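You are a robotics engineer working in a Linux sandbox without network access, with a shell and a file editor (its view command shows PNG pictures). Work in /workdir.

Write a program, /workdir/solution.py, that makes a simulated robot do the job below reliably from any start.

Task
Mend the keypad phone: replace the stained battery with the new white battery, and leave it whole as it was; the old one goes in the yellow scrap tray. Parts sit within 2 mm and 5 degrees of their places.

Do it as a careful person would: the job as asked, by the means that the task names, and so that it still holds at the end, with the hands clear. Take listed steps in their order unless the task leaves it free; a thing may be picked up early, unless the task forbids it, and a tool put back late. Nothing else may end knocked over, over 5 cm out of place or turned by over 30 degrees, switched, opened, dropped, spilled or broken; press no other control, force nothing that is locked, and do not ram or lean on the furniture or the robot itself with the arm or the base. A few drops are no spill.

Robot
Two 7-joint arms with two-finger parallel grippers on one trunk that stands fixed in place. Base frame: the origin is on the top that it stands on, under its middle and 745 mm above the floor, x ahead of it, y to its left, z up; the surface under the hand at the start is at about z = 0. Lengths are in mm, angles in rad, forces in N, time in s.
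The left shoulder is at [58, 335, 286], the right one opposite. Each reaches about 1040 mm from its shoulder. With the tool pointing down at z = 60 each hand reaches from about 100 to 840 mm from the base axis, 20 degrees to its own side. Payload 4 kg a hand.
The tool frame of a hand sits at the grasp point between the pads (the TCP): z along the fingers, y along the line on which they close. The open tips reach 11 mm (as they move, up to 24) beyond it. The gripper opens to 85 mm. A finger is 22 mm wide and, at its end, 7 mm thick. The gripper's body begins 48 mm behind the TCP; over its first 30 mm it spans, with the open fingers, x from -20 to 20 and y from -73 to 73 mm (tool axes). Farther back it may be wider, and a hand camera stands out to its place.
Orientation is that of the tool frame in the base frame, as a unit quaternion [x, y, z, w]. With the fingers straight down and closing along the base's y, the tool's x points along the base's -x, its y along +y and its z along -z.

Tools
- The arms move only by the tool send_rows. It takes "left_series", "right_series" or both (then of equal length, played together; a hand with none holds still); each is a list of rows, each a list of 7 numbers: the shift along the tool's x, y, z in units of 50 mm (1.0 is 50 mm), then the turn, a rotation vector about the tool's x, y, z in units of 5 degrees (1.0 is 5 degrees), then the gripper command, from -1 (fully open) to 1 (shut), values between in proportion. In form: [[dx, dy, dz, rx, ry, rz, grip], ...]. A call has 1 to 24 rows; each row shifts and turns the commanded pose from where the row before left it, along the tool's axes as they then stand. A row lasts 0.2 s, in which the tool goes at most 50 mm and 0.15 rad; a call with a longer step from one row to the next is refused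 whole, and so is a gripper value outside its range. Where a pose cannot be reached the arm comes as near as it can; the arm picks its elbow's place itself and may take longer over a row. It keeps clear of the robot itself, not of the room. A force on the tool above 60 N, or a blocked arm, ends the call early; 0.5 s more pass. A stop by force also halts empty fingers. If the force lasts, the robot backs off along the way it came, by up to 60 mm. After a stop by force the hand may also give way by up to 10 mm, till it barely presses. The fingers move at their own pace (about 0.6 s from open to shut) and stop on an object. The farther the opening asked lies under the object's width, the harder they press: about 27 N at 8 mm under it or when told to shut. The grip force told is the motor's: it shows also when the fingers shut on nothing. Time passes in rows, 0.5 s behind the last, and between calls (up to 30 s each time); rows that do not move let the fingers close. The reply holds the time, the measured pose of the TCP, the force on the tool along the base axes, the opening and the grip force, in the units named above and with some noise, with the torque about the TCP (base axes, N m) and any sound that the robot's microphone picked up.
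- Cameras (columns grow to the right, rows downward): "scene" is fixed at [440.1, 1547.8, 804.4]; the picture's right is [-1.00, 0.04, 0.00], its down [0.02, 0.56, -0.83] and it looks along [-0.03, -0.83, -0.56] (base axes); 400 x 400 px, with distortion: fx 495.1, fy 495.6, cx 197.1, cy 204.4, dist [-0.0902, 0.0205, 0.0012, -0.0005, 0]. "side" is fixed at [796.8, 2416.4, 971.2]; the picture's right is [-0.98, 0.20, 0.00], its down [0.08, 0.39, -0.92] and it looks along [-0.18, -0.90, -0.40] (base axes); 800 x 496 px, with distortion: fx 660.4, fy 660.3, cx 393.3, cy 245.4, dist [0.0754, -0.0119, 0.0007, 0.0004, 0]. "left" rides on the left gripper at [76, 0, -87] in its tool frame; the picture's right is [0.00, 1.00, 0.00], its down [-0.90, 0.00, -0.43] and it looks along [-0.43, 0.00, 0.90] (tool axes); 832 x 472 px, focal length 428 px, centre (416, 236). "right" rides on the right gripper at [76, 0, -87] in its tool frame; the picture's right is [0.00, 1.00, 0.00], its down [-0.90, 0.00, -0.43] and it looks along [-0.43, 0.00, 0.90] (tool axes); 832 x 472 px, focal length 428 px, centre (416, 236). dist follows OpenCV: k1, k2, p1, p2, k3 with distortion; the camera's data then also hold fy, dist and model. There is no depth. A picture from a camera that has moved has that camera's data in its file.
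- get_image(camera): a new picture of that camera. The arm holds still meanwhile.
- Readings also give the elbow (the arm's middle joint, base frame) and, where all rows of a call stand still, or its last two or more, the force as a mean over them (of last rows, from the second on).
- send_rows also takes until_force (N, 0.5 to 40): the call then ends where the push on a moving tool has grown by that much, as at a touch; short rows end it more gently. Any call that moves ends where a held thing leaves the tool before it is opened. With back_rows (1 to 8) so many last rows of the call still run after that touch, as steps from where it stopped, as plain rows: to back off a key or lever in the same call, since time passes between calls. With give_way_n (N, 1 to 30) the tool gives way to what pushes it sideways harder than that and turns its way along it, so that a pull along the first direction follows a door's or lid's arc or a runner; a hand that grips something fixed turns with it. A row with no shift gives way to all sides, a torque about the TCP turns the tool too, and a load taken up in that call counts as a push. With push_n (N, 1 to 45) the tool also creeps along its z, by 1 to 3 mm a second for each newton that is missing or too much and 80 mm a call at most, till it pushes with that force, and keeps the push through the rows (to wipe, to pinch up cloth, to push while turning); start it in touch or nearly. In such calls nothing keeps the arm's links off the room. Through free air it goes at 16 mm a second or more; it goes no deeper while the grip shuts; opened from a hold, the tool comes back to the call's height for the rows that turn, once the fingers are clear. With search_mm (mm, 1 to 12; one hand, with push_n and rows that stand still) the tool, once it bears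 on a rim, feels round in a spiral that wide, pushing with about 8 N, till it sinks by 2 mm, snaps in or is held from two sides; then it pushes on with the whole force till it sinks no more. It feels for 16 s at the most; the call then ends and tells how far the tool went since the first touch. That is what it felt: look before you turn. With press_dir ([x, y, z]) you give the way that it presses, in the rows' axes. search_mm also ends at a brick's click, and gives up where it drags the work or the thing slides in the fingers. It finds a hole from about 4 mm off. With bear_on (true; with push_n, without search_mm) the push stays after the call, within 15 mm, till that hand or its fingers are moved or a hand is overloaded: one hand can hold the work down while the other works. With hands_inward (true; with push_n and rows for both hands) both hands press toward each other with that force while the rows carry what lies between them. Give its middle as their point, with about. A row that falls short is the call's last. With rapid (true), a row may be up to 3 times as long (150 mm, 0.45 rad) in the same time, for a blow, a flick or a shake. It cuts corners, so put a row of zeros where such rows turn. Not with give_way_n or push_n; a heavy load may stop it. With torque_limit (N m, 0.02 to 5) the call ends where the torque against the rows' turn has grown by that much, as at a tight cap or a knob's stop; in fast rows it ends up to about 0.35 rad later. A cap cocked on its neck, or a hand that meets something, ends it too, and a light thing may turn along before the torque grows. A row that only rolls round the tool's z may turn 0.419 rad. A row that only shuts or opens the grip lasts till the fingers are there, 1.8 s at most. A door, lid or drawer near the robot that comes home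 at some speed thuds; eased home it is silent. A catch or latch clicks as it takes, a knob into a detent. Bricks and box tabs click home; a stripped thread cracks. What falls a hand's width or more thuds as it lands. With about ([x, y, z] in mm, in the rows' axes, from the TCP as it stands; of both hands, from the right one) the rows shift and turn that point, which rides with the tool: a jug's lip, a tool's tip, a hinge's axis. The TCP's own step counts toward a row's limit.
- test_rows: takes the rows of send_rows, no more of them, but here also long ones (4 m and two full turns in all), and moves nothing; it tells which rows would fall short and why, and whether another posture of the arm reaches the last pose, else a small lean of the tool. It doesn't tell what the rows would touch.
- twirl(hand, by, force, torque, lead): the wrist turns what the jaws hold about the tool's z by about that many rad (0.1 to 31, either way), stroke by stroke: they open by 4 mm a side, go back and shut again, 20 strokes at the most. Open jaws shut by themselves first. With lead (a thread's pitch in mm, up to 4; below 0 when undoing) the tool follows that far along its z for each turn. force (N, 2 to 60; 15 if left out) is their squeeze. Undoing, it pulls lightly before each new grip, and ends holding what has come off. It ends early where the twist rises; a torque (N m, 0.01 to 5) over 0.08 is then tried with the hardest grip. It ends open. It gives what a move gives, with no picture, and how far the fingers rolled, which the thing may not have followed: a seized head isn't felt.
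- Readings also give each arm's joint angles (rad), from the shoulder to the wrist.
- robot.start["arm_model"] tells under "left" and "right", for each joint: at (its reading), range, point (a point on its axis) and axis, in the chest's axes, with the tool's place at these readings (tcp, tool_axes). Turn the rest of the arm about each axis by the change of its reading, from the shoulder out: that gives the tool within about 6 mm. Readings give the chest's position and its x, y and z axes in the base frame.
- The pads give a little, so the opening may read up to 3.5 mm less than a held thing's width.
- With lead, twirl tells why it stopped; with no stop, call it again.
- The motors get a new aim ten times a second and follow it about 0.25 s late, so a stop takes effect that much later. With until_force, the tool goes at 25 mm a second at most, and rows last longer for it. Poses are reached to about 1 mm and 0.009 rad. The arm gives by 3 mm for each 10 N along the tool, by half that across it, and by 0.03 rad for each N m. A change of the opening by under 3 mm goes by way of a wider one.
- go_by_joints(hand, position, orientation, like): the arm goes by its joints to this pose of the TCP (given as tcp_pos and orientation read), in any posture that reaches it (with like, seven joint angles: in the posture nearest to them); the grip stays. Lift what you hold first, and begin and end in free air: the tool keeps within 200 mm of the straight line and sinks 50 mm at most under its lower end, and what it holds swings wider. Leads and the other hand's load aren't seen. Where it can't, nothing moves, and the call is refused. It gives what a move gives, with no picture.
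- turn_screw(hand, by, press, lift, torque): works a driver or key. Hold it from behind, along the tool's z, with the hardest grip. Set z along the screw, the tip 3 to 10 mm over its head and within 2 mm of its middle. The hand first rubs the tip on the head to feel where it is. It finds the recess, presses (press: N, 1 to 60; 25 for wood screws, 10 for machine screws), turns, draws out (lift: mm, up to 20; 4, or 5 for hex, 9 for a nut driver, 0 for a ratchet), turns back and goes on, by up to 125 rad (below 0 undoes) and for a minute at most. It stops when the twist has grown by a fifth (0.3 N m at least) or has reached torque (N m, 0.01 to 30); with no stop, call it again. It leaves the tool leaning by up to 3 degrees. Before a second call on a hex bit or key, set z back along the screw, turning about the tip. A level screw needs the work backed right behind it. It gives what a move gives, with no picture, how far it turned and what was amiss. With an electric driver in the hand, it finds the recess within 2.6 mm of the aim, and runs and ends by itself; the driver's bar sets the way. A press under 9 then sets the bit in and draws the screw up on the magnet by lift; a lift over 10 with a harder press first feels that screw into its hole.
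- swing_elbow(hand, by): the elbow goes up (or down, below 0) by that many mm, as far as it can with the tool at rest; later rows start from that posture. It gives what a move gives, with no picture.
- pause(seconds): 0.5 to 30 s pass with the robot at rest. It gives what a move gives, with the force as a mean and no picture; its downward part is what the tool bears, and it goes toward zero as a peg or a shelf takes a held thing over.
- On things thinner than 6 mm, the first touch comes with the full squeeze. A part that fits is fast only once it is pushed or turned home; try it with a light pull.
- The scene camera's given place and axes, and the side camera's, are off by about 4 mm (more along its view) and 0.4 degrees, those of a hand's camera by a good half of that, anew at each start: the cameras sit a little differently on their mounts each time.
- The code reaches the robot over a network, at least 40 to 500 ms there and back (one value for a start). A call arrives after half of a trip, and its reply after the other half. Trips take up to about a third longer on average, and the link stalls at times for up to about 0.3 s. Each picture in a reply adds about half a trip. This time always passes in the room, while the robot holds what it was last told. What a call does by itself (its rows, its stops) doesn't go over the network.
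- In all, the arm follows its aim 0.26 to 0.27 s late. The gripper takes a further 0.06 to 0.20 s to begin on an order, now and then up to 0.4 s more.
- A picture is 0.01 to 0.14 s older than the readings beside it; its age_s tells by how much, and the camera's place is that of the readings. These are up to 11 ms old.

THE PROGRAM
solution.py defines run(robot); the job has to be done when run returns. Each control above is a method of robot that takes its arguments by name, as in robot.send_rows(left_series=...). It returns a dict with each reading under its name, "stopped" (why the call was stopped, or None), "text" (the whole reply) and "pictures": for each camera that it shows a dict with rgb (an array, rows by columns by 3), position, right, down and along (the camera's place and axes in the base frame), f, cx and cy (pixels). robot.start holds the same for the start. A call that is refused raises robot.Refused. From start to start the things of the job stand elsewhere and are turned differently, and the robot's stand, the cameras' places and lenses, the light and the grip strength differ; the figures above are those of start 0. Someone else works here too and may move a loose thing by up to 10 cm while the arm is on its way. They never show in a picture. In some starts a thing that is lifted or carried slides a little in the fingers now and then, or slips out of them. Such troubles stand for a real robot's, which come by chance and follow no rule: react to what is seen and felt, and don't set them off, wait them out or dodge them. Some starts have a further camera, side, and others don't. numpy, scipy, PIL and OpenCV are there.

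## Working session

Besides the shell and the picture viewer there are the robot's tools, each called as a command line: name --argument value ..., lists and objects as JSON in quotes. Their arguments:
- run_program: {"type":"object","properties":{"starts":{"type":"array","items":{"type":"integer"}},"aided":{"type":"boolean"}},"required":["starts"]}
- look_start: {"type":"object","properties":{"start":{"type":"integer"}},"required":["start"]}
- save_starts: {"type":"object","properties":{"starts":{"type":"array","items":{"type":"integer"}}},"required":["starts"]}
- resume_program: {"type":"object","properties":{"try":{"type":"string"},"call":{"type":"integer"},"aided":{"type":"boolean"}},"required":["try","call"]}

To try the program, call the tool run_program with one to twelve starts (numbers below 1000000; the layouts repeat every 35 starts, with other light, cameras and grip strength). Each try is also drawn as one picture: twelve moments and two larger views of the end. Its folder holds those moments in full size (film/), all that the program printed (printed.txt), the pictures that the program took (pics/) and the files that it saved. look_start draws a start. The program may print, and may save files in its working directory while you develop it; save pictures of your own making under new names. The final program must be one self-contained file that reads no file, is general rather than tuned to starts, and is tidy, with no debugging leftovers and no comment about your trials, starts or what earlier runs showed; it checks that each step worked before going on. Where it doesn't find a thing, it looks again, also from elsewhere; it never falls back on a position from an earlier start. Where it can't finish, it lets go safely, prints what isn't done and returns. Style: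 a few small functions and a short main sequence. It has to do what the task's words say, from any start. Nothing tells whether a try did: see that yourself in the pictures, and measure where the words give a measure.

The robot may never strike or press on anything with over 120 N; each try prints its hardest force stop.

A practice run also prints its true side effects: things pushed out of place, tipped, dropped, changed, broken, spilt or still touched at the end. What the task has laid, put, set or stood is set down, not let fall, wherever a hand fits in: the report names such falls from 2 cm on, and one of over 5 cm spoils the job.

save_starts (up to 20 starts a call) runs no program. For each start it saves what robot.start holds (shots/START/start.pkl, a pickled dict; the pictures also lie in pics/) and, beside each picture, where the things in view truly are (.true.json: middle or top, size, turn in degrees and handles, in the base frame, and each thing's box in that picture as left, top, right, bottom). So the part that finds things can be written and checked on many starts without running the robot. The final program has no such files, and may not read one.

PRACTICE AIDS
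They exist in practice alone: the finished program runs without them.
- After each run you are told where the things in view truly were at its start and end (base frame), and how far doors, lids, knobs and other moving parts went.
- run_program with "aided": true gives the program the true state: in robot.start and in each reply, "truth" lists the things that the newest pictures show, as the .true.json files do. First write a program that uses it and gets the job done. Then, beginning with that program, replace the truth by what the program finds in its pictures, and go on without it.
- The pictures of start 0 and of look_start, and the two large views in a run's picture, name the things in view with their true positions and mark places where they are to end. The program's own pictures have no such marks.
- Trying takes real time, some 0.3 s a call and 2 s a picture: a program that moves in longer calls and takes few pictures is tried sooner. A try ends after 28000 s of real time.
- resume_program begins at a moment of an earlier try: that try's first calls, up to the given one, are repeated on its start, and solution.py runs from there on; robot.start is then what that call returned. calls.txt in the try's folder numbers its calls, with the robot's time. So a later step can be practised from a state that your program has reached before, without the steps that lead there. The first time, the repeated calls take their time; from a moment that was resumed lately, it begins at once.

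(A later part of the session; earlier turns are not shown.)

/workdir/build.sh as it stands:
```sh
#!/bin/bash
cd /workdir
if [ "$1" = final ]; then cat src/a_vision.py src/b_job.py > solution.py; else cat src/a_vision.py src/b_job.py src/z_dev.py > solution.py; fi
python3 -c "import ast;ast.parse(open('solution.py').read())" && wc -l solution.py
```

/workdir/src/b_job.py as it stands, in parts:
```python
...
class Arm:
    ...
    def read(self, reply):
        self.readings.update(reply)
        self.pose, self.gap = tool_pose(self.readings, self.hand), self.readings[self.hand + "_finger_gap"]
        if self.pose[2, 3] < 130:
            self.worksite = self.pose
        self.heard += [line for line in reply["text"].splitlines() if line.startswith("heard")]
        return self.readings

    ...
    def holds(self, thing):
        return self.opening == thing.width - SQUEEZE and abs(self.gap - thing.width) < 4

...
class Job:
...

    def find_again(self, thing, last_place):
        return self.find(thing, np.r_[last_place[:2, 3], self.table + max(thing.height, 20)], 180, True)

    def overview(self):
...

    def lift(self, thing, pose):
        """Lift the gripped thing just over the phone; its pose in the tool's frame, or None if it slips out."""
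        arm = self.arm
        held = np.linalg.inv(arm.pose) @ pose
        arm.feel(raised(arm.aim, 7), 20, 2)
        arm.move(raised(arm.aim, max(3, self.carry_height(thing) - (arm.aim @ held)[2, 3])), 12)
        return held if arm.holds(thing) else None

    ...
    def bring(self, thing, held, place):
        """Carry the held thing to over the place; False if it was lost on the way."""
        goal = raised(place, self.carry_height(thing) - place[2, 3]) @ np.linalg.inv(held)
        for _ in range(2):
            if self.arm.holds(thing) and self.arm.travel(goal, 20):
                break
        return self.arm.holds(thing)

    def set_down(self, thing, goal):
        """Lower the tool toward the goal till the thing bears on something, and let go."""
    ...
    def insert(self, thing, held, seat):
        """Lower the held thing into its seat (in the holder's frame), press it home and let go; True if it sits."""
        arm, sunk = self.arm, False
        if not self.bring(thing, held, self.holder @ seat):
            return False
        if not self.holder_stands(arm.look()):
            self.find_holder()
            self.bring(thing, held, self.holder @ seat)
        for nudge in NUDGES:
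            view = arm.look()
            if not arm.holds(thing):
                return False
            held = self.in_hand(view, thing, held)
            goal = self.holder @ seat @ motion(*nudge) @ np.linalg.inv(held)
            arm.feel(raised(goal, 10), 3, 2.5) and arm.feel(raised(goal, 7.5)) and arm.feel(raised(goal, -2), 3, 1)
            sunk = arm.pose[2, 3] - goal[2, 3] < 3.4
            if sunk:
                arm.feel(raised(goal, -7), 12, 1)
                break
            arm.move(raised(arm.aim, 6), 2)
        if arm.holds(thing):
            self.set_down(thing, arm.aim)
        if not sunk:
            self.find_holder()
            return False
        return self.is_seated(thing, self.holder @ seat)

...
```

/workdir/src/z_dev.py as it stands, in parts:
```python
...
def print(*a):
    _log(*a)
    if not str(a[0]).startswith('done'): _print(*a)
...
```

```bash
cd /workdir && ls runs/029_start52 | head; cat runs/029_start52/printed.txt; head -c 1500 runs/029_start52/calls.txt; echo; grep -c . runs/029_start52/calls.txt; grep -il "left the tool\|thud" runs/029_*/calls.txt
```

```text
calls.txt
film
film.png
pics
printed.txt
solution.py
done: find the phone and the parts
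done: take the cover off
done: put the stained battery in the tray
done: fit the white battery
done: snap the cover on
1 16.4 s send_rows
2 21.5 s send_rows
3 22.4 s send_rows
4 22.6 s get_image
5 24.2 s send_rows
6 24.5 s get_image
7 29.6 s send_rows
8 31.3 s send_rows
9 31.4 s get_image
10 34.3 s send_rows
11 35.4 s send_rows
12 35.6 s get_image
13 39.0 s send_rows
14 39.4 s get_image
15 42.2 s send_rows
16 43.1 s send_rows
17 43.3 s get_image
18 44.8 s send_rows
19 45.6 s send_rows
20 45.8 s get_image
21 48.8 s send_rows
22 50.1 s send_rows
23 50.3 s get_image
24 51.6 s send_rows
25 51.8 s get_image
26 53.2 s send_rows
27 53.4 s get_image
28 54.9 s send_rows
29 55.0 s get_image
30 86.2 s send_rows
31 87.5 s send_rows
32 89.8 s send_rows
33 90.0 s get_image
34 92.6 s send_rows
35 92.8 s get_image
36 94.9 s send_rows
37 95.1 s get_image
38 96.6 s send_rows
39 98.1 s send_rows
40 99.0 s send_rows
41 101.1 s send_rows
42 103.6 s send_rows
43 105.6 s send_rows
44 106.7 s send_rows
45 108.0 s send_rows
46 108.2 s get_image
47 109.6 s send_rows
48 110.7 s send_rows
49 112.3 s send_rows
50 112.5 s get_image
51 115.2 s send_rows
52 115.4 s get_image
53 117.5 s send_rows
54 118.5 s send_rows
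55 118.6 s get_image
56 120.2 s send_rows
57 121.7 s send_rows
58 122.6 s send_rows
59 125.1 s send_rows
60 126.4 s send_rows
61 129.2 s send_rows
62 129.4 s get_image
63 132.6 s send_rows
64 132.8 s get_image
65 137.4 s get_image
66 138.9 s send_rows
67 142.0 s send_rows
68 143.3 s send_rows
69 143.4 s get_image
70 145.9 s send_rows
71 146.1 s get_image
72 148.5 s send_rows
73 148.7 s get_image
74 150.3 s send_
197
```

View /workdir/runs/029_start52/film.png

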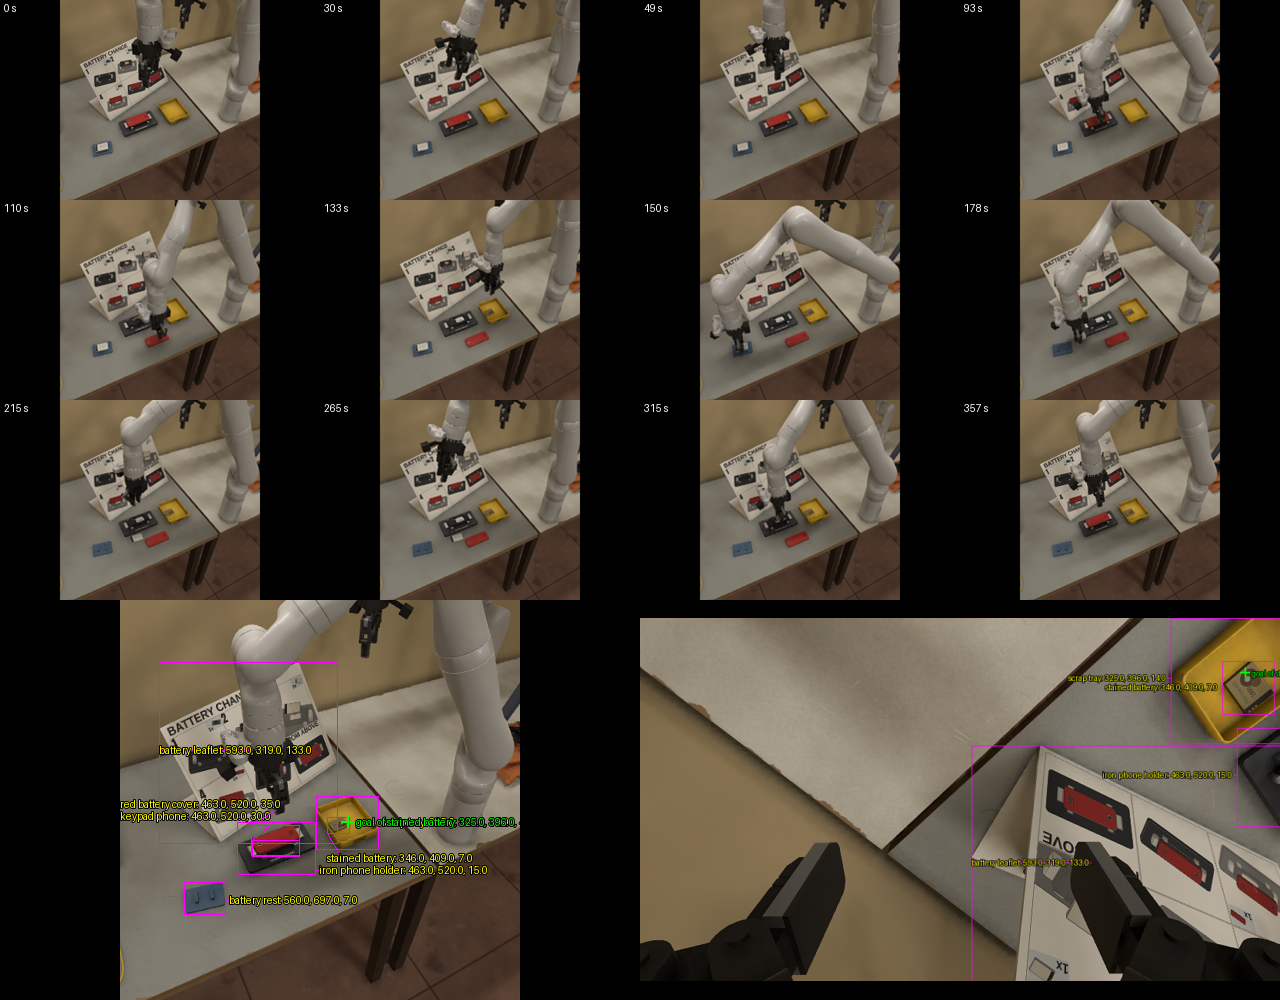

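```bash
cd /workdir && python3 - <<'E'
b=open('src/b_job.py').read()
def rep(s,o,n):
    assert s.count(o)==1,o
    return s.replace(o,n)
b=rep(b,'''    def find_again(self, thing, last_place):
''','''    def find_again(self, thing, last_place):
        print(f"looking for the {thing.name} again")
''')
b=rep(b,'''    def lift(self, thing, pose):''','''    def still_holds(self, thing):
        if not self.arm.holds(thing):
            print(f"the {thing.name} slipped out of the fingers")
        return self.arm.holds(thing)

    def lift(self, thing, pose):''')
b=rep(b,"        return held if arm.holds(thing) else None","        return held if self.still_holds(thing) else None")
b=rep(b,'''                break
        return self.arm.holds(thing)
''','''                break
        return self.still_holds(thing)
''')
b=rep(b,'''            if not arm.holds(thing):
                return False
''','''            if not self.still_holds(thing):
                return False
''')
open('src/b_job.py','w').write(b)
E
./build.sh final; mkdir -p backup/src_030 && cp src/*.py solution.py backup/src_030/
```

```text
860 solution.py
```

run_program --starts '[56,57,58,59,60,61,62,63,64,65,66,106]'

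```text
start 56: the program ran to its end; ended at 221 s after 138 calls; force stops 0; side effects: none; picture: runs/030_start56/film.png
truly, at the start (base frame, mm): white battery middle [435.0, 680.0, 16.0], turned -174.0 degrees; keypad phone middle [463.0, 520.0, 30.0], turned -135.0 degrees; red battery cover middle [463.0, 520.0, 35.0], turned -135.0 degrees; yellow scrap tray top [325.0, 396.0, 4.0], turned -135.0 degrees; iron phone holder middle [463.0, 520.0, 15.0], turned -135.0 degrees; battery rest middle [435.0, 680.0, 7.0], turned -174.0 degrees; battery leaflet middle [642.0, 357.0, 133.0], turned -117.0 degrees; scrap tray middle [325.0, 396.0, 14.0], turned -135.0 degrees; small yellow plug middle [771.0, 769.0, 4.0], turned -135.0 degrees; yellow lead middle [700.0, 877.0, 2.0]; purple phone middle [880.0, 668.0, 40.0], turned -135.0 degrees
truly, at the end (base frame, mm): white battery middle [457.0, 514.0, 34.0], turned -135.0 degrees; keypad phone middle [463.0, 520.0, 30.0], turned -135.0 degrees; red battery cover middle [463.0, 520.0, 35.0], turned -135.0 degrees; stained battery middle [326.0, 396.0, 7.0], turned -135.0 degrees; yellow scrap tray top [325.0, 396.0, 4.0], turned -135.0 degrees; iron phone holder middle [463.0, 520.0, 15.0], turned -135.0 degrees; battery rest middle [435.0, 680.0, 7.0], turned -174.0 degrees; battery leaflet middle [642.0, 357.0, 133.0], turned -117.0 degrees; scrap tray middle [325.0, 396.0, 14.0], turned -135.0 degrees; small yellow plug middle [771.0, 769.0, 4.0], turned -135.0 degrees
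done: find the phone and the parts
done: take the cover off
done: put the stained battery in the tray
looking for the white battery again
done: fit the white battery
looking for the cover again
done: snap the cover on

start 57: the program ran to its end; ended at 206 s after 131 calls; force stops 0; side effects: none; picture: runs/030_start57/film.png
truly, at the start (base frame, mm): white battery middle [582.0, 685.0, 16.0], turned -168.0 degrees; keypad phone middle [463.0, 520.0, 30.0], turned -135.0 degrees; red battery cover middle [463.0, 520.0, 35.0], turned -135.0 degrees; yellow scrap tray top [325.0, 396.0, 4.0], turned -135.0 degrees; iron phone holder middle [463.0, 520.0, 15.0], turned -135.0 degrees; battery rest middle [582.0, 685.0, 7.0], turned -168.0 degrees; scrap tray middle [325.0, 396.0, 14.0], turned -135.0 degrees; battery leaflet middle [711.0, 308.0, 133.0], turned -130.0 degrees; small yellow plug middle [771.0, 769.0, 4.0], turned -135.0 degrees; yellow lead middle [700.0, 877.0, 2.0]
truly, at the end (base frame, mm): white battery middle [457.0, 513.0, 34.0], turned -135.0 degrees; keypad phone middle [463.0, 520.0, 30.0], turned -135.0 degrees; red battery cover middle [463.0, 520.0, 35.0], turned -135.0 degrees; stained battery middle [326.0, 396.0, 7.0], turned -135.0 degrees; yellow scrap tray top [325.0, 396.0, 4.0], turned -135.0 degrees; iron phone holder middle [463.0, 520.0, 15.0], turned -135.0 degrees; scrap tray middle [325.0, 396.0, 14.0], turned -135.0 degrees; battery rest middle [582.0, 685.0, 7.0], turned -168.0 degrees; battery leaflet middle [711.0, 308.0, 133.0], turned -130.0 degrees; small yellow plug middle [771.0, 769.0, 4.0], turned -135.0 degrees
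done: find the phone and the parts
done: take the cover off
done: put the stained battery in the tray
done: fit the white battery
the cover slipped out of the fingers
looking for the cover again
done: snap the cover on

start 58: the program ran to its end; ended at 248 s after 139 calls; force stops 0; side effects: none; picture: runs/030_start58/film.png
truly, at the start (base frame, mm): white battery middle [464.0, 659.0, 16.0], turned -145.0 degrees; keypad phone middle [463.0, 520.0, 30.0], turned -135.0 degrees; red battery cover middle [463.0, 520.0, 35.0], turned -135.0 degrees; yellow scrap tray top [325.0, 396.0, 4.0], turned -135.0 degrees; iron phone holder middle [463.0, 520.0, 15.0], turned -135.0 degrees; battery rest middle [464.0, 659.0, 7.0], turned -145.0 degrees; scrap tray middle [325.0, 396.0, 14.0], turned -135.0 degrees; battery leaflet middle [621.0, 270.0, 133.0], turned -136.0 degrees
truly, at the end (base frame, mm): white battery middle [457.0, 514.0, 34.0], turned -135.0 degrees; keypad phone middle [463.0, 520.0, 30.0], turned -135.0 degrees; red battery cover middle [463.0, 520.0, 35.0], turned -135.0 degrees; stained battery middle [327.0, 396.0, 7.0], turned -135.0 degrees; yellow scrap tray top [325.0, 396.0, 4.0], turned -135.0 degrees; iron phone holder middle [463.0, 520.0, 15.0], turned -135.0 degrees; battery rest middle [464.0, 659.0, 7.0], turned -145.0 degrees; scrap tray middle [325.0, 396.0, 14.0], turned -135.0 degrees; battery leaflet middle [621.0, 270.0, 133.0], turned -136.0 degrees; small yellow plug middle [771.0, 769.0, 4.0], turned -135.0 degrees
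done: find the phone and the parts
done: take the cover off
done: put the stained battery in the tray
the white battery slipped out of the fingers
looking for the white battery again
done: fit the white battery
done: snap the cover on

start 59: the program ran to its end; ended at 252 s after 132 calls; force stops 0; side effects: none; picture: runs/030_start59/film.png
truly, at the start (base frame, mm): white battery middle [578.0, 630.0, 16.0], turned -125.0 degrees; keypad phone middle [463.0, 520.0, 30.0], turned -135.0 degrees; red battery cover middle [463.0, 520.0, 35.0], turned -135.0 degrees; yellow scrap tray top [325.0, 396.0, 4.0], turned -135.0 degrees; iron phone holder middle [463.0, 520.0, 15.0], turned -135.0 degrees; battery leaflet middle [574.0, 330.0, 133.0], turned -133.0 degrees; scrap tray middle [325.0, 396.0, 14.0], turned -135.0 degrees; battery rest middle [578.0, 630.0, 7.0], turned -125.0 degrees
truly, at the end (base frame, mm): white battery middle [457.0, 514.0, 34.0], turned -135.0 degrees; keypad phone middle [463.0, 520.0, 30.0], turned -135.0 degrees; red battery cover middle [463.0, 520.0, 35.0], turned -135.0 degrees; stained battery middle [324.0, 396.0, 7.0], turned -135.0 degrees; yellow scrap tray top [325.0, 396.0, 4.0], turned -135.0 degrees; iron phone holder middle [463.0, 520.0, 15.0], turned -135.0 degrees; battery leaflet middle [574.0, 330.0, 133.0], turned -133.0 degrees; battery rest middle [578.0, 630.0, 7.0], turned -125.0 degrees; scrap tray middle [325.0, 396.0, 14.0], turned -135.0 degrees; small yellow plug middle [771.0, 769.0, 4.0], turned -135.0 degrees
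done: find the phone and the parts
done: take the cover off
done: put the stained battery in the tray
the white battery slipped out of the fingers
looking for the white battery again
done: fit the white battery
done: snap the cover on

start 60: the program ran to its end; ended at 192 s after 112 calls; force stops 0; side effects: none; picture: runs/030_start60/film.png
truly, at the start (base frame, mm): white battery middle [404.0, 636.0, 16.0], turned -161.0 degrees; keypad phone middle [463.0, 520.0, 30.0], turned -135.0 degrees; red battery cover middle [463.0, 520.0, 35.0], turned -135.0 degrees; yellow scrap tray top [325.0, 396.0, 4.0], turned -135.0 degrees; battery rest middle [404.0, 636.0, 7.0], turned -161.0 degrees; iron phone holder middle [463.0, 520.0, 15.0], turned -135.0 degrees; scrap tray middle [325.0, 396.0, 14.0], turned -135.0 degrees; battery leaflet middle [680.0, 312.0, 133.0], turned -151.0 degrees
truly, at the end (base frame, mm): white battery middle [457.0, 513.0, 34.0], turned -135.0 degrees; keypad phone middle [463.0, 520.0, 30.0], turned -135.0 degrees; red battery cover middle [463.0, 520.0, 35.0], turned -135.0 degrees; stained battery middle [326.0, 396.0, 7.0], turned -135.0 degrees; yellow scrap tray top [325.0, 396.0, 4.0], turned -135.0 degrees; iron phone holder middle [463.0, 520.0, 15.0], turned -135.0 degrees; battery rest middle [404.0, 636.0, 7.0], turned -161.0 degrees; scrap tray middle [325.0, 396.0, 14.0], turned -135.0 degrees; battery leaflet middle [680.0, 312.0, 133.0], turned -151.0 degrees; small yellow plug middle [771.0, 769.0, 4.0], turned -135.0 degrees
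done: find the phone and the parts
done: take the cover off
done: put the stained battery in the tray
done: fit the white battery
done: snap the cover on

start 61: the program ran to its end; ended at 219 s after 127 calls; force stops 0; side effects: none; picture: runs/030_start61/film.png
truly, at the start (base frame, mm): white battery middle [621.0, 677.0, 16.0], turned -140.0 degrees; keypad phone middle [463.0, 520.0, 30.0], turned -135.0 degrees; red battery cover middle [463.0, 520.0, 35.0], turned -135.0 degrees; yellow scrap tray top [325.0, 396.0, 4.0], turned -135.0 degrees; iron phone holder middle [463.0, 520.0, 15.0], turned -135.0 degrees; battery leaflet middle [657.0, 404.0, 133.0], turned -129.0 degrees; scrap tray middle [325.0, 396.0, 14.0], turned -135.0 degrees; battery rest middle [621.0, 677.0, 7.0], turned -140.0 degrees
truly, at the end (base frame, mm): white battery middle [457.0, 513.0, 34.0], turned -135.0 degrees; keypad phone middle [463.0, 520.0, 30.0], turned -135.0 degrees; red battery cover middle [463.0, 520.0, 35.0], turned -135.0 degrees; stained battery middle [325.0, 397.0, 7.0], turned -135.0 degrees; yellow scrap tray top [325.0, 396.0, 4.0], turned -135.0 degrees; iron phone holder middle [463.0, 520.0, 15.0], turned -135.0 degrees; battery leaflet middle [657.0, 404.0, 133.0], turned -129.0 degrees; scrap tray middle [325.0, 396.0, 14.0], turned -135.0 degrees; battery rest middle [621.0, 677.0, 7.0], turned -140.0 degrees; small yellow plug middle [771.0, 769.0, 4.0], turned -135.0 degrees
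done: find the phone and the parts
the cover slipped out of the fingers
looking for the cover again
done: take the cover off
done: put the stained battery in the tray
done: fit the white battery
done: snap the cover on

start 62: the program ran to its end; ended at 186 s after 116 calls; force stops 0; side effects: none; picture: runs/030_start62/film.png
truly, at the start (base frame, mm): white battery middle [598.0, 628.0, 16.0], turned -148.0 degrees; keypad phone middle [463.0, 520.0, 30.0], turned -135.0 degrees; red battery cover middle [463.0, 520.0, 35.0], turned -135.0 degrees; yellow scrap tray top [325.0, 396.0, 4.0], turned -135.0 degrees; iron phone holder middle [463.0, 520.0, 15.0], turned -135.0 degrees; scrap tray middle [325.0, 396.0, 14.0], turned -135.0 degrees; battery leaflet middle [693.0, 444.0, 133.0], turned -143.0 degrees; battery rest middle [598.0, 628.0, 7.0], turned -148.0 degrees
truly, at the end (base frame, mm): white battery middle [457.0, 514.0, 34.0], turned -135.0 degrees; keypad phone middle [463.0, 520.0, 30.0], turned -135.0 degrees; red battery cover middle [463.0, 520.0, 35.0], turned -135.0 degrees; stained battery middle [325.0, 396.0, 7.0], turned -135.0 degrees; yellow scrap tray top [325.0, 396.0, 4.0], turned -135.0 degrees; iron phone holder middle [463.0, 520.0, 15.0], turned -135.0 degrees; battery rest middle [598.0, 628.0, 7.0], turned -148.0 degrees; scrap tray middle [325.0, 396.0, 14.0], turned -135.0 degrees; battery leaflet middle [693.0, 444.0, 133.0], turned -143.0 degrees; small yellow plug middle [771.0, 769.0, 4.0], turned -135.0 degrees
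done: find the phone and the parts
done: take the cover off
done: put the stained battery in the tray
done: fit the white battery
done: snap the cover on

start 63: the program ran to its end; ended at 202 s after 124 calls; force stops 0; side effects: none; picture: runs/030_start63/film.png
truly, at the start (base frame, mm): white battery middle [444.0, 664.0, 16.0], turned -137.0 degrees; keypad phone middle [463.0, 520.0, 30.0], turned -135.0 degrees; red battery cover middle [463.0, 520.0, 35.0], turned -135.0 degrees; yellow scrap tray top [325.0, 396.0, 4.0], turned -135.0 degrees; iron phone holder middle [463.0, 520.0, 15.0], turned -135.0 degrees; battery leaflet middle [650.0, 366.0, 133.0], turned -121.0 degrees; battery rest middle [444.0, 664.0, 7.0], turned -137.0 degrees; scrap tray middle [325.0, 396.0, 14.0], turned -135.0 degrees
truly, at the end (base frame, mm): white battery middle [457.0, 513.0, 34.0], turned -135.0 degrees; keypad phone middle [463.0, 520.0, 30.0], turned -135.0 degrees; red battery cover middle [463.0, 520.0, 35.0], turned -135.0 degrees; stained battery middle [326.0, 396.0, 7.0], turned -135.0 degrees; yellow scrap tray top [325.0, 396.0, 4.0], turned -135.0 degrees; iron phone holder middle [463.0, 520.0, 15.0], turned -135.0 degrees; battery rest middle [444.0, 664.0, 7.0], turned -137.0 degrees; battery leaflet middle [650.0, 366.0, 133.0], turned -121.0 degrees; scrap tray middle [325.0, 396.0, 14.0], turned -135.0 degrees; small yellow plug middle [771.0, 769.0, 4.0], turned -135.0 degrees
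done: find the phone and the parts
done: take the cover off
done: put the stained battery in the tray
done: fit the white battery
looking for the cover again
done: snap the cover on

start 64: the program ran to its end; ended at 234 s after 133 calls; force stops 0; side effects: none; picture: runs/030_start64/film.png
truly, at the start (base frame, mm): white battery middle [569.0, 706.0, 16.0], turned -121.0 degrees; keypad phone middle [463.0, 520.0, 30.0], turned -135.0 degrees; red battery cover middle [463.0, 520.0, 35.0], turned -135.0 degrees; yellow scrap tray top [325.0, 396.0, 4.0], turned -135.0 degrees; iron phone holder middle [463.0, 520.0, 15.0], turned -135.0 degrees; battery rest middle [569.0, 706.0, 7.0], turned -121.0 degrees; scrap tray middle [325.0, 396.0, 14.0], turned -135.0 degrees; battery leaflet middle [636.0, 297.0, 133.0], turned -148.0 degrees
truly, at the end (base frame, mm): white battery middle [457.0, 514.0, 34.0], turned -135.0 degrees; keypad phone middle [463.0, 520.0, 30.0], turned -135.0 degrees; red battery cover middle [463.0, 520.0, 35.0], turned -135.0 degrees; stained battery middle [325.0, 397.0, 7.0], turned -136.0 degrees; yellow scrap tray top [325.0, 396.0, 4.0], turned -135.0 degrees; iron phone holder middle [463.0, 520.0, 15.0], turned -135.0 degrees; scrap tray middle [325.0, 396.0, 14.0], turned -135.0 degrees; battery rest middle [569.0, 706.0, 7.0], turned -121.0 degrees; battery leaflet middle [636.0, 297.0, 133.0], turned -148.0 degrees
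done: find the phone and the parts
done: take the cover off
the stained battery slipped out of the fingers
looking for the stained battery again
done: put the stained battery in the tray
done: fit the white battery
done: snap the cover on

start 65: the program ran to its end; ended at 274 s after 138 calls; force stops 0; side effects: none; picture: runs/030_start65/film.png
truly, at the start (base frame, mm): white battery middle [670.0, 610.0, 16.0], turned -139.0 degrees; keypad phone middle [463.0, 520.0, 30.0], turned -135.0 degrees; red battery cover middle [463.0, 520.0, 35.0], turned -135.0 degrees; yellow scrap tray top [325.0, 396.0, 4.0], turned -135.0 degrees; iron phone holder middle [463.0, 520.0, 15.0], turned -135.0 degrees; scrap tray middle [325.0, 396.0, 14.0], turned -135.0 degrees; battery rest middle [670.0, 610.0, 7.0], turned -139.0 degrees; battery leaflet middle [613.0, 298.0, 133.0], turned -132.0 degrees; small yellow plug middle [771.0, 769.0, 4.0], turned -135.0 degrees
truly, at the end (base frame, mm): white battery middle [457.0, 513.0, 34.0], turned -135.0 degrees; keypad phone middle [463.0, 520.0, 30.0], turned -135.0 degrees; red battery cover middle [463.0, 520.0, 35.0], turned -135.0 degrees; stained battery middle [325.0, 396.0, 7.0], turned -135.0 degrees; yellow scrap tray top [325.0, 396.0, 4.0], turned -135.0 degrees; iron phone holder middle [463.0, 520.0, 15.0], turned -135.0 degrees; scrap tray middle [325.0, 396.0, 14.0], turned -135.0 degrees; battery leaflet middle [613.0, 298.0, 133.0], turned -132.0 degrees; battery rest middle [670.0, 610.0, 7.0], turned -139.0 degrees; small yellow plug middle [771.0, 769.0, 4.0], turned -135.0 degrees
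done: find the phone and the parts
done: take the cover off
done: put the stained battery in the tray
the white battery slipped out of the fingers
looking for the white battery again
done: fit the white battery
done: snap the cover on

start 66: the program ran to its end; ended at 272 s after 154 calls; force stops 0; side effects: none; picture: runs/030_start66/film.png
truly, at the start (base frame, mm): white battery middle [560.0, 652.0, 16.0], turned -130.0 degrees; keypad phone middle [463.0, 520.0, 30.0], turned -135.0 degrees; red battery cover middle [463.0, 520.0, 35.0], turned -135.0 degrees; yellow scrap tray top [325.0, 396.0, 4.0], turned -135.0 degrees; iron phone holder middle [463.0, 520.0, 15.0], turned -135.0 degrees; scrap tray middle [325.0, 396.0, 14.0], turned -135.0 degrees; battery leaflet middle [669.0, 415.0, 133.0], turned -122.0 degrees; battery rest middle [560.0, 652.0, 7.0], turned -130.0 degrees
truly, at the end (base frame, mm): white battery middle [457.0, 514.0, 34.0], turned -135.0 degrees; keypad phone middle [463.0, 520.0, 30.0], turned -135.0 degrees; red battery cover middle [463.0, 520.0, 35.0], turned -135.0 degrees; stained battery middle [325.0, 397.0, 7.0], turned -139.0 degrees; yellow scrap tray top [324.0, 395.0, 4.0], turned -135.0 degrees; iron phone holder middle [463.0, 520.0, 15.0], turned -135.0 degrees; battery rest middle [560.0, 652.0, 7.0], turned -130.0 degrees; battery leaflet middle [669.0, 415.0, 133.0], turned -122.0 degrees; scrap tray middle [324.0, 395.0, 14.0], turned -135.0 degrees; small yellow plug middle [771.0, 769.0, 4.0], turned -135.0 degrees
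done: find the phone and the parts
the cover slipped out of the fingers
looking for the cover again
done: take the cover off
the stained battery slipped out of the fingers
looking for the stained battery again
looking for the stained battery again
done: put the stained battery in the tray
done: fit the white battery
done: snap the cover on

start 106: the program ran to its end; ended at 201 s after 113 calls; force stops 0; side effects: none; picture: runs/030_start106/film.png
truly, at the start (base frame, mm): white battery middle [773.0, -442.0, 16.0], turned 132.0 degrees; keypad phone middle [625.0, -428.0, 30.0], turned 135.0 degrees; red battery cover middle [625.0, -428.0, 35.0], turned 135.0 degrees; yellow scrap tray top [502.0, -290.0, 4.0], turned 135.0 degrees; battery leaflet middle [453.0, -606.0, 133.0], turned 119.0 degrees; scrap tray middle [502.0, -290.0, 14.0], turned 135.0 degrees; iron phone holder middle [625.0, -428.0, 15.0], turned 135.0 degrees
truly, at the end (base frame, mm): white battery middle [619.0, -422.0, 34.0], turned 135.0 degrees; keypad phone middle [625.0, -428.0, 30.0], turned 135.0 degrees; red battery cover middle [625.0, -428.0, 35.0], turned 135.0 degrees; stained battery middle [503.0, -290.0, 7.0], turned 134.0 degrees; yellow scrap tray top [502.0, -290.0, 4.0], turned 135.0 degrees; iron phone holder middle [625.0, -428.0, 15.0], turned 135.0 degrees; battery rest middle [773.0, -442.0, 7.0], turned 132.0 degrees; scrap tray middle [502.0, -290.0, 14.0], turned 135.0 degrees; battery leaflet middle [453.0, -606.0, 133.0], turned 119.0 degrees; small yellow plug middle [875.0, -736.0, 4.0], turned 135.0 degrees
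done: find the phone and the parts
done: take the cover off
done: put the stained battery in the tray
done: fit the white battery
done: snap the cover on
```

run_program --starts '[67,68,69,70,72,73,74,75,77,78,79,80]'

```text
start 67: the program ran to its end; ended at 195 s after 111 calls; force stops 0; side effects: none; picture: runs/031_start67/film.png
truly, at the start (base frame, mm): white battery middle [580.0, 681.0, 16.0], turned -170.0 degrees; keypad phone middle [463.0, 520.0, 30.0], turned -135.0 degrees; red battery cover middle [463.0, 520.0, 35.0], turned -135.0 degrees; yellow scrap tray top [325.0, 396.0, 4.0], turned -135.0 degrees; iron phone holder middle [463.0, 520.0, 15.0], turned -135.0 degrees; scrap tray middle [325.0, 396.0, 14.0], turned -135.0 degrees; battery leaflet middle [647.0, 256.0, 133.0], turned -146.0 degrees; battery rest middle [580.0, 681.0, 7.0], turned -170.0 degrees
truly, at the end (base frame, mm): white battery middle [457.0, 513.0, 34.0], turned -135.0 degrees; keypad phone middle [463.0, 520.0, 30.0], turned -135.0 degrees; red battery cover middle [463.0, 520.0, 35.0], turned -135.0 degrees; stained battery middle [326.0, 396.0, 7.0], turned -135.0 degrees; yellow scrap tray top [325.0, 396.0, 4.0], turned -135.0 degrees; iron phone holder middle [463.0, 520.0, 15.0], turned -135.0 degrees; scrap tray middle [325.0, 396.0, 14.0], turned -135.0 degrees; battery rest middle [580.0, 681.0, 7.0], turned -170.0 degrees; battery leaflet middle [647.0, 256.0, 133.0], turned -146.0 degrees; small yellow plug middle [771.0, 769.0, 4.0], turned -135.0 degrees
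done: find the phone and the parts
done: take the cover off
done: put the stained battery in the tray
done: fit the white battery
done: snap the cover on

start 68: the program ran to its end; ended at 192 s after 118 calls; force stops 0; side effects: none; picture: runs/031_start68/film.png
truly, at the start (base frame, mm): white battery middle [419.0, 663.0, 16.0], turned -99.0 degrees; keypad phone middle [463.0, 520.0, 30.0], turned -135.0 degrees; red battery cover middle [463.0, 520.0, 35.0], turned -135.0 degrees; yellow scrap tray top [325.0, 396.0, 4.0], turned -135.0 degrees; iron phone holder middle [463.0, 520.0, 15.0], turned -135.0 degrees; battery leaflet middle [654.0, 438.0, 133.0], turned -130.0 degrees; battery rest middle [419.0, 663.0, 7.0], turned -99.0 degrees; scrap tray middle [325.0, 396.0, 14.0], turned -135.0 degrees
truly, at the end (base frame, mm): white battery middle [457.0, 513.0, 34.0], turned -135.0 degrees; keypad phone middle [463.0, 520.0, 30.0], turned -135.0 degrees; red battery cover middle [463.0, 520.0, 35.0], turned -135.0 degrees; stained battery middle [325.0, 397.0, 7.0], turned -135.0 degrees; yellow scrap tray top [325.0, 396.0, 4.0], turned -135.0 degrees; iron phone holder middle [463.0, 520.0, 15.0], turned -135.0 degrees; battery leaflet middle [654.0, 438.0, 133.0], turned -130.0 degrees; battery rest middle [419.0, 663.0, 7.0], turned -99.0 degrees; scrap tray middle [325.0, 396.0, 14.0], turned -135.0 degrees; small yellow plug middle [771.0, 769.0, 4.0], turned -135.0 degrees
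done: find the phone and the parts
done: take the cover off
done: put the stained battery in the tray
done: fit the white battery
done: snap the cover on

start 69: the program ran to its end; ended at 191 s after 113 calls; force stops 0; side effects: none; picture: runs/031_start69/film.png
truly, at the start (base frame, mm): white battery middle [418.0, 696.0, 16.0], turned -148.0 degrees; keypad phone middle [463.0, 520.0, 30.0], turned -135.0 degrees; red battery cover middle [463.0, 520.0, 35.0], turned -135.0 degrees; yellow scrap tray top [325.0, 396.0, 4.0], turned -135.0 degrees; iron phone holder middle [463.0, 520.0, 15.0], turned -135.0 degrees; battery rest middle [418.0, 696.0, 7.0], turned -148.0 degrees; scrap tray middle [325.0, 396.0, 14.0], turned -135.0 degrees; battery leaflet middle [739.0, 343.0, 133.0], turned -142.0 degrees
truly, at the end (base frame, mm): white battery middle [457.0, 514.0, 34.0], turned -135.0 degrees; keypad phone middle [463.0, 520.0, 30.0], turned -135.0 degrees; red battery cover middle [463.0, 520.0, 35.0], turned -135.0 degrees; stained battery middle [325.0, 397.0, 7.0], turned -135.0 degrees; yellow scrap tray top [325.0, 396.0, 4.0], turned -135.0 degrees; iron phone holder middle [463.0, 520.0, 15.0], turned -135.0 degrees; scrap tray middle [325.0, 396.0, 14.0], turned -135.0 degrees; battery rest middle [418.0, 696.0, 7.0], turned -148.0 degrees; battery leaflet middle [739.0, 343.0, 133.0], turned -142.0 degrees; small yellow plug middle [771.0, 769.0, 4.0], turned -135.0 degrees
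done: find the phone and the parts
done: take the cover off
done: put the stained battery in the tray
done: fit the white battery
done: snap the cover on

start 70: the program ran to its end; ended at 195 s after 116 calls; force stops 0; side effects: none; picture: runs/031_start70/film.png
truly, at the start (base frame, mm): white battery middle [460.0, 722.0, 16.0], turned -108.0 degrees; keypad phone middle [463.0, 520.0, 30.0], turned -135.0 degrees; red battery cover middle [463.0, 520.0, 35.0], turned -135.0 degrees; yellow scrap tray top [325.0, 396.0, 4.0], turned -135.0 degrees; iron phone holder middle [463.0, 520.0, 15.0], turned -135.0 degrees; battery rest middle [460.0, 722.0, 7.0], turned -108.0 degrees; scrap tray middle [325.0, 396.0, 14.0], turned -135.0 degrees; battery leaflet middle [657.0, 329.0, 133.0], turned -132.0 degrees
truly, at the end (base frame, mm): white battery middle [456.0, 513.0, 34.0], turned -135.0 degrees; keypad phone middle [463.0, 520.0, 30.0], turned -135.0 degrees; red battery cover middle [463.0, 520.0, 35.0], turned -135.0 degrees; stained battery middle [325.0, 397.0, 7.0], turned -135.0 degrees; yellow scrap tray top [325.0, 396.0, 4.0], turned -135.0 degrees; iron phone holder middle [463.0, 520.0, 15.0], turned -135.0 degrees; scrap tray middle [325.0, 396.0, 14.0], turned -135.0 degrees; battery rest middle [460.0, 722.0, 7.0], turned -108.0 degrees; battery leaflet middle [657.0, 329.0, 133.0], turned -132.0 degrees; small yellow plug middle [771.0, 769.0, 4.0], turned -135.0 degrees
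done: find the phone and the parts
done: take the cover off
done: put the stained battery in the tray
done: fit the white battery
done: snap the cover on

start 72: the program ran to its end; ended at 221 s after 117 calls; force stops 0; side effects: none; picture: runs/031_start72/film.png
truly, at the start (base frame, mm): white battery middle [637.0, 618.0, 16.0], turned -100.0 degrees; keypad phone middle [463.0, 520.0, 30.0], turned -135.0 degrees; red battery cover middle [463.0, 520.0, 35.0], turned -135.0 degrees; yellow scrap tray top [325.0, 396.0, 4.0], turned -135.0 degrees; iron phone holder middle [463.0, 520.0, 15.0], turned -135.0 degrees; scrap tray middle [325.0, 396.0, 14.0], turned -135.0 degrees; battery leaflet middle [686.0, 350.0, 133.0], turned -138.0 degrees; battery rest middle [637.0, 618.0, 7.0], turned -100.0 degrees
truly, at the end (base frame, mm): white battery middle [457.0, 513.0, 34.0], turned -135.0 degrees; keypad phone middle [463.0, 520.0, 30.0], turned -135.0 degrees; red battery cover middle [463.0, 520.0, 35.0], turned -135.0 degrees; stained battery middle [325.0, 397.0, 7.0], turned -135.0 degrees; yellow scrap tray top [325.0, 396.0, 4.0], turned -135.0 degrees; iron phone holder middle [463.0, 520.0, 15.0], turned -135.0 degrees; scrap tray middle [325.0, 396.0, 14.0], turned -135.0 degrees; battery rest middle [637.0, 618.0, 7.0], turned -100.0 degrees; battery leaflet middle [686.0, 350.0, 133.0], turned -138.0 degrees; small yellow plug middle [771.0, 769.0, 4.0], turned -135.0 degrees
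done: find the phone and the parts
done: take the cover off
done: put the stained battery in the tray
done: fit the white battery
done: snap the cover on

start 73: the program ran to its end; ended at 216 s after 131 calls; force stops 0; side effects: none; picture: runs/031_start73/film.png
truly, at the start (base frame, mm): white battery middle [443.0, 658.0, 16.0], turned -149.0 degrees; keypad phone middle [463.0, 520.0, 30.0], turned -135.0 degrees; red battery cover middle [463.0, 520.0, 35.0], turned -135.0 degrees; yellow scrap tray top [325.0, 396.0, 4.0], turned -135.0 degrees; iron phone holder middle [463.0, 520.0, 15.0], turned -135.0 degrees; scrap tray middle [325.0, 396.0, 14.0], turned -135.0 degrees; battery rest middle [443.0, 658.0, 7.0], turned -149.0 degrees; battery leaflet middle [709.0, 423.0, 133.0], turned -123.0 degrees
truly, at the end (base frame, mm): white battery middle [457.0, 513.0, 34.0], turned -135.0 degrees; keypad phone middle [463.0, 520.0, 30.0], turned -135.0 degrees; red battery cover middle [463.0, 520.0, 35.0], turned -135.0 degrees; stained battery middle [324.0, 396.0, 7.0], turned -135.0 degrees; yellow scrap tray top [325.0, 396.0, 4.0], turned -135.0 degrees; iron phone holder middle [463.0, 520.0, 15.0], turned -135.0 degrees; battery rest middle [443.0, 658.0, 7.0], turned -149.0 degrees; scrap tray middle [325.0, 396.0, 14.0], turned -135.0 degrees; battery leaflet middle [709.0, 423.0, 133.0], turned -123.0 degrees; small yellow plug middle [771.0, 769.0, 4.0], turned -135.0 degrees
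done: find the phone and the parts
done: take the cover off
done: put the stained battery in the tray
the white battery slipped out of the fingers
looking for the white battery again
done: fit the white battery
done: snap the cover on

start 74: the program ran to its end; ended at 203 s after 111 calls; force stops 0; side effects: none; picture: runs/031_start74/film.png
truly, at the start (base frame, mm): white battery middle [596.0, 654.0, 16.0], turned -114.0 degrees; keypad phone middle [463.0, 520.0, 30.0], turned -135.0 degrees; red battery cover middle [463.0, 520.0, 35.0], turned -135.0 degrees; yellow scrap tray top [325.0, 396.0, 4.0], turned -135.0 degrees; iron phone holder middle [463.0, 520.0, 15.0], turned -135.0 degrees; scrap tray middle [325.0, 396.0, 14.0], turned -135.0 degrees; battery leaflet middle [604.0, 278.0, 133.0], turned -137.0 degrees; battery rest middle [596.0, 654.0, 7.0], turned -114.0 degrees
truly, at the end (base frame, mm): white battery middle [457.0, 514.0, 34.0], turned -135.0 degrees; keypad phone middle [463.0, 520.0, 30.0], turned -135.0 degrees; red battery cover middle [463.0, 520.0, 35.0], turned -135.0 degrees; stained battery middle [329.0, 407.0, 7.0], turned -125.0 degrees; yellow scrap tray top [325.0, 396.0, 4.0], turned -135.0 degrees; iron phone holder middle [463.0, 520.0, 15.0], turned -135.0 degrees; scrap tray middle [325.0, 396.0, 14.0], turned -135.0 degrees; battery rest middle [596.0, 654.0, 7.0], turned -114.0 degrees; battery leaflet middle [604.0, 278.0, 133.0], turned -137.0 degrees; small yellow plug middle [771.0, 769.0, 4.0], turned -135.0 degrees
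done: find the phone and the parts
done: take the cover off
the stained battery slipped out of the fingers
looking for the stained battery again
done: put the stained battery in the tray
done: fit the white battery
done: snap the cover on

start 75: the program ran to its end; ended at 230 s after 113 calls; force stops 0; side effects: none; picture: runs/031_start75/film.png
truly, at the start (base frame, mm): white battery middle [452.0, 730.0, 16.0], turned -156.0 degrees; keypad phone middle [463.0, 520.0, 30.0], turned -135.0 degrees; red battery cover middle [463.0, 520.0, 35.0], turned -135.0 degrees; yellow scrap tray top [325.0, 396.0, 4.0], turned -135.0 degrees; iron phone holder middle [463.0, 520.0, 15.0], turned -135.0 degrees; battery rest middle [452.0, 730.0, 7.0], turned -156.0 degrees; scrap tray middle [325.0, 396.0, 14.0], turned -135.0 degrees; battery leaflet middle [619.0, 324.0, 133.0], turned -131.0 degrees; small yellow plug middle [771.0, 769.0, 4.0], turned -135.0 degrees; yellow lead middle [700.0, 877.0, 2.0]
truly, at the end (base frame, mm): white battery middle [457.0, 514.0, 34.0], turned -136.0 degrees; keypad phone middle [463.0, 520.0, 30.0], turned -135.0 degrees; red battery cover middle [463.0, 520.0, 35.0], turned -135.0 degrees; stained battery middle [325.0, 396.0, 7.0], turned -135.0 degrees; yellow scrap tray top [325.0, 396.0, 4.0], turned -135.0 degrees; iron phone holder middle [463.0, 520.0, 15.0], turned -135.0 degrees; scrap tray middle [325.0, 396.0, 14.0], turned -135.0 degrees; battery leaflet middle [619.0, 324.0, 133.0], turned -131.0 degrees; battery rest middle [452.0, 730.0, 7.0], turned -156.0 degrees; small yellow plug middle [771.0, 769.0, 4.0], turned -135.0 degrees
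done: find the phone and the parts
done: take the cover off
done: put the stained battery in the tray
done: fit the white battery
done: snap the cover on

start 77: the program ran to its end; ended at 237 s after 138 calls; force stops 0; side effects: none; picture: runs/031_start77/film.png
truly, at the start (base frame, mm): white battery middle [538.0, 668.0, 16.0], turned -158.0 degrees; keypad phone middle [463.0, 520.0, 30.0], turned -135.0 degrees; red battery cover middle [463.0, 520.0, 35.0], turned -135.0 degrees; yellow scrap tray top [325.0, 396.0, 4.0], turned -135.0 degrees; iron phone holder middle [463.0, 520.0, 15.0], turned -135.0 degrees; battery rest middle [538.0, 668.0, 7.0], turned -158.0 degrees; battery leaflet middle [571.0, 335.0, 133.0], turned -143.0 degrees; scrap tray middle [325.0, 396.0, 14.0], turned -135.0 degrees
truly, at the end (base frame, mm): white battery middle [457.0, 514.0, 34.0], turned -135.0 degrees; keypad phone middle [463.0, 520.0, 30.0], turned -135.0 degrees; red battery cover middle [463.0, 520.0, 35.0], turned -135.0 degrees; stained battery middle [323.0, 396.0, 7.0], turned -135.0 degrees; yellow scrap tray top [325.0, 395.0, 4.0], turned -135.0 degrees; iron phone holder middle [463.0, 520.0, 15.0], turned -135.0 degrees; battery leaflet middle [571.0, 335.0, 133.0], turned -143.0 degrees; battery rest middle [538.0, 668.0, 7.0], turned -158.0 degrees; scrap tray middle [325.0, 395.0, 14.0], turned -135.0 degrees; small yellow plug middle [771.0, 769.0, 4.0], turned -135.0 degrees
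done: find the phone and the parts
done: take the cover off
the stained battery slipped out of the fingers
looking for the stained battery again
looking for the stained battery again
done: put the stained battery in the tray
done: fit the white battery
done: snap the cover on

start 78: the program ran to its end; ended at 218 s after 116 calls; force stops 0; side effects: none; picture: runs/031_start78/film.png
truly, at the start (base frame, mm): white battery middle [461.0, 683.0, 16.0], turned -99.0 degrees; keypad phone middle [463.0, 520.0, 30.0], turned -135.0 degrees; red battery cover middle [463.0, 520.0, 35.0], turned -135.0 degrees; yellow scrap tray top [325.0, 396.0, 4.0], turned -135.0 degrees; iron phone holder middle [463.0, 520.0, 15.0], turned -135.0 degrees; battery rest middle [461.0, 683.0, 7.0], turned -99.0 degrees; battery leaflet middle [612.0, 352.0, 133.0], turned -125.0 degrees; scrap tray middle [325.0, 396.0, 14.0], turned -135.0 degrees
truly, at the end (base frame, mm): white battery middle [457.0, 514.0, 34.0], turned -135.0 degrees; keypad phone middle [463.0, 520.0, 30.0], turned -135.0 degrees; red battery cover middle [463.0, 520.0, 35.0], turned -135.0 degrees; stained battery middle [326.0, 395.0, 7.0], turned -135.0 degrees; yellow scrap tray top [325.0, 396.0, 4.0], turned -135.0 degrees; iron phone holder middle [463.0, 520.0, 15.0], turned -135.0 degrees; battery leaflet middle [612.0, 352.0, 133.0], turned -125.0 degrees; battery rest middle [461.0, 683.0, 7.0], turned -99.0 degrees; scrap tray middle [325.0, 396.0, 14.0], turned -135.0 degrees; small yellow plug middle [771.0, 769.0, 4.0], turned -135.0 degrees
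done: find the phone and the parts
done: take the cover off
done: put the stained battery in the tray
done: fit the white battery
done: snap the cover on

start 79: the program ran to its end; ended at 235 s after 115 calls; force stops 0; side effects: none; picture: runs/031_start79/film.png
truly, at the start (base frame, mm): white battery middle [479.0, 714.0, 16.0], turned -105.0 degrees; keypad phone middle [463.0, 520.0, 30.0], turned -135.0 degrees; red battery cover middle [463.0, 520.0, 35.0], turned -135.0 degrees; yellow scrap tray top [325.0, 396.0, 4.0], turned -135.0 degrees; iron phone holder middle [463.0, 520.0, 15.0], turned -135.0 degrees; scrap tray middle [325.0, 396.0, 14.0], turned -135.0 degrees; battery rest middle [479.0, 714.0, 7.0], turned -105.0 degrees; battery leaflet middle [706.0, 363.0, 133.0], turned -119.0 degrees
truly, at the end (base frame, mm): white battery middle [457.0, 513.0, 34.0], turned -135.0 degrees; keypad phone middle [463.0, 520.0, 30.0], turned -135.0 degrees; red battery cover middle [463.0, 520.0, 35.0], turned -135.0 degrees; stained battery middle [323.0, 401.0, 7.0], turned -130.0 degrees; yellow scrap tray top [325.0, 396.0, 4.0], turned -135.0 degrees; iron phone holder middle [463.0, 520.0, 15.0], turned -135.0 degrees; scrap tray middle [325.0, 396.0, 14.0], turned -135.0 degrees; battery rest middle [479.0, 714.0, 7.0], turned -105.0 degrees; battery leaflet middle [706.0, 363.0, 133.0], turned -119.0 degrees; small yellow plug middle [771.0, 769.0, 4.0], turned -135.0 degrees
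done: find the phone and the parts
done: take the cover off
the stained battery slipped out of the fingers
looking for the stained battery again
done: put the stained battery in the tray
done: fit the white battery
done: snap the cover on

start 80: the program ran to its end; ended at 192 s after 119 calls; force stops 0; side effects: none; picture: runs/031_start80/film.png
truly, at the start (base frame, mm): white battery middle [586.0, 640.0, 16.0], turned -163.0 degrees; keypad phone middle [463.0, 520.0, 30.0], turned -135.0 degrees; red battery cover middle [463.0, 520.0, 35.0], turned -135.0 degrees; yellow scrap tray top [325.0, 396.0, 4.0], turned -135.0 degrees; iron phone holder middle [463.0, 520.0, 15.0], turned -135.0 degrees; battery rest middle [586.0, 640.0, 7.0], turned -163.0 degrees; battery leaflet middle [672.0, 462.0, 133.0], turned -133.0 degrees; scrap tray middle [325.0, 396.0, 14.0], turned -135.0 degrees
truly, at the end (base frame, mm): white battery middle [457.0, 514.0, 34.0], turned -135.0 degrees; keypad phone middle [463.0, 520.0, 30.0], turned -135.0 degrees; red battery cover middle [463.0, 520.0, 35.0], turned -135.0 degrees; stained battery middle [326.0, 396.0, 7.0], turned -135.0 degrees; yellow scrap tray top [325.0, 396.0, 4.0], turned -135.0 degrees; iron phone holder middle [463.0, 520.0, 15.0], turned -135.0 degrees; battery leaflet middle [672.0, 462.0, 133.0], turned -133.0 degrees; battery rest middle [586.0, 640.0, 7.0], turned -163.0 degrees; scrap tray middle [325.0, 396.0, 14.0], turned -135.0 degrees; small yellow plug middle [771.0, 769.0, 4.0], turned -135.0 degrees
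done: find the phone and the parts
done: take the cover off
done: put the stained battery in the tray
done: fit the white battery
done: snap the cover on
```

```bash
cd /workdir && ls runs/031_start67/film | tail -4; python3 - <<'E'
import glob, numpy as np, cv2
from PIL import Image
ims=[]
for d in sorted(glob.glob('/workdir/runs/031_start*')):
    f=[p for p in sorted(glob.glob(d+'/pics/*.png'))][-1]
    im=cv2.resize(np.array(Image.open(f).convert('RGB')),None,fx=.45,fy=.45,interpolation=cv2.INTER_AREA)
    cv2.putText(im,d.split('start')[1],(5,20),0,.7,(255,255,0),2); ims.append(im)
Image.fromarray(np.vstack([np.hstack(ims[i:i+3]) for i in range(0,12,3)])).save('/workdir/v1.png')
E
```

```text
08_145s.png
09_163s.png
10_184s.png
11_195s.png
```

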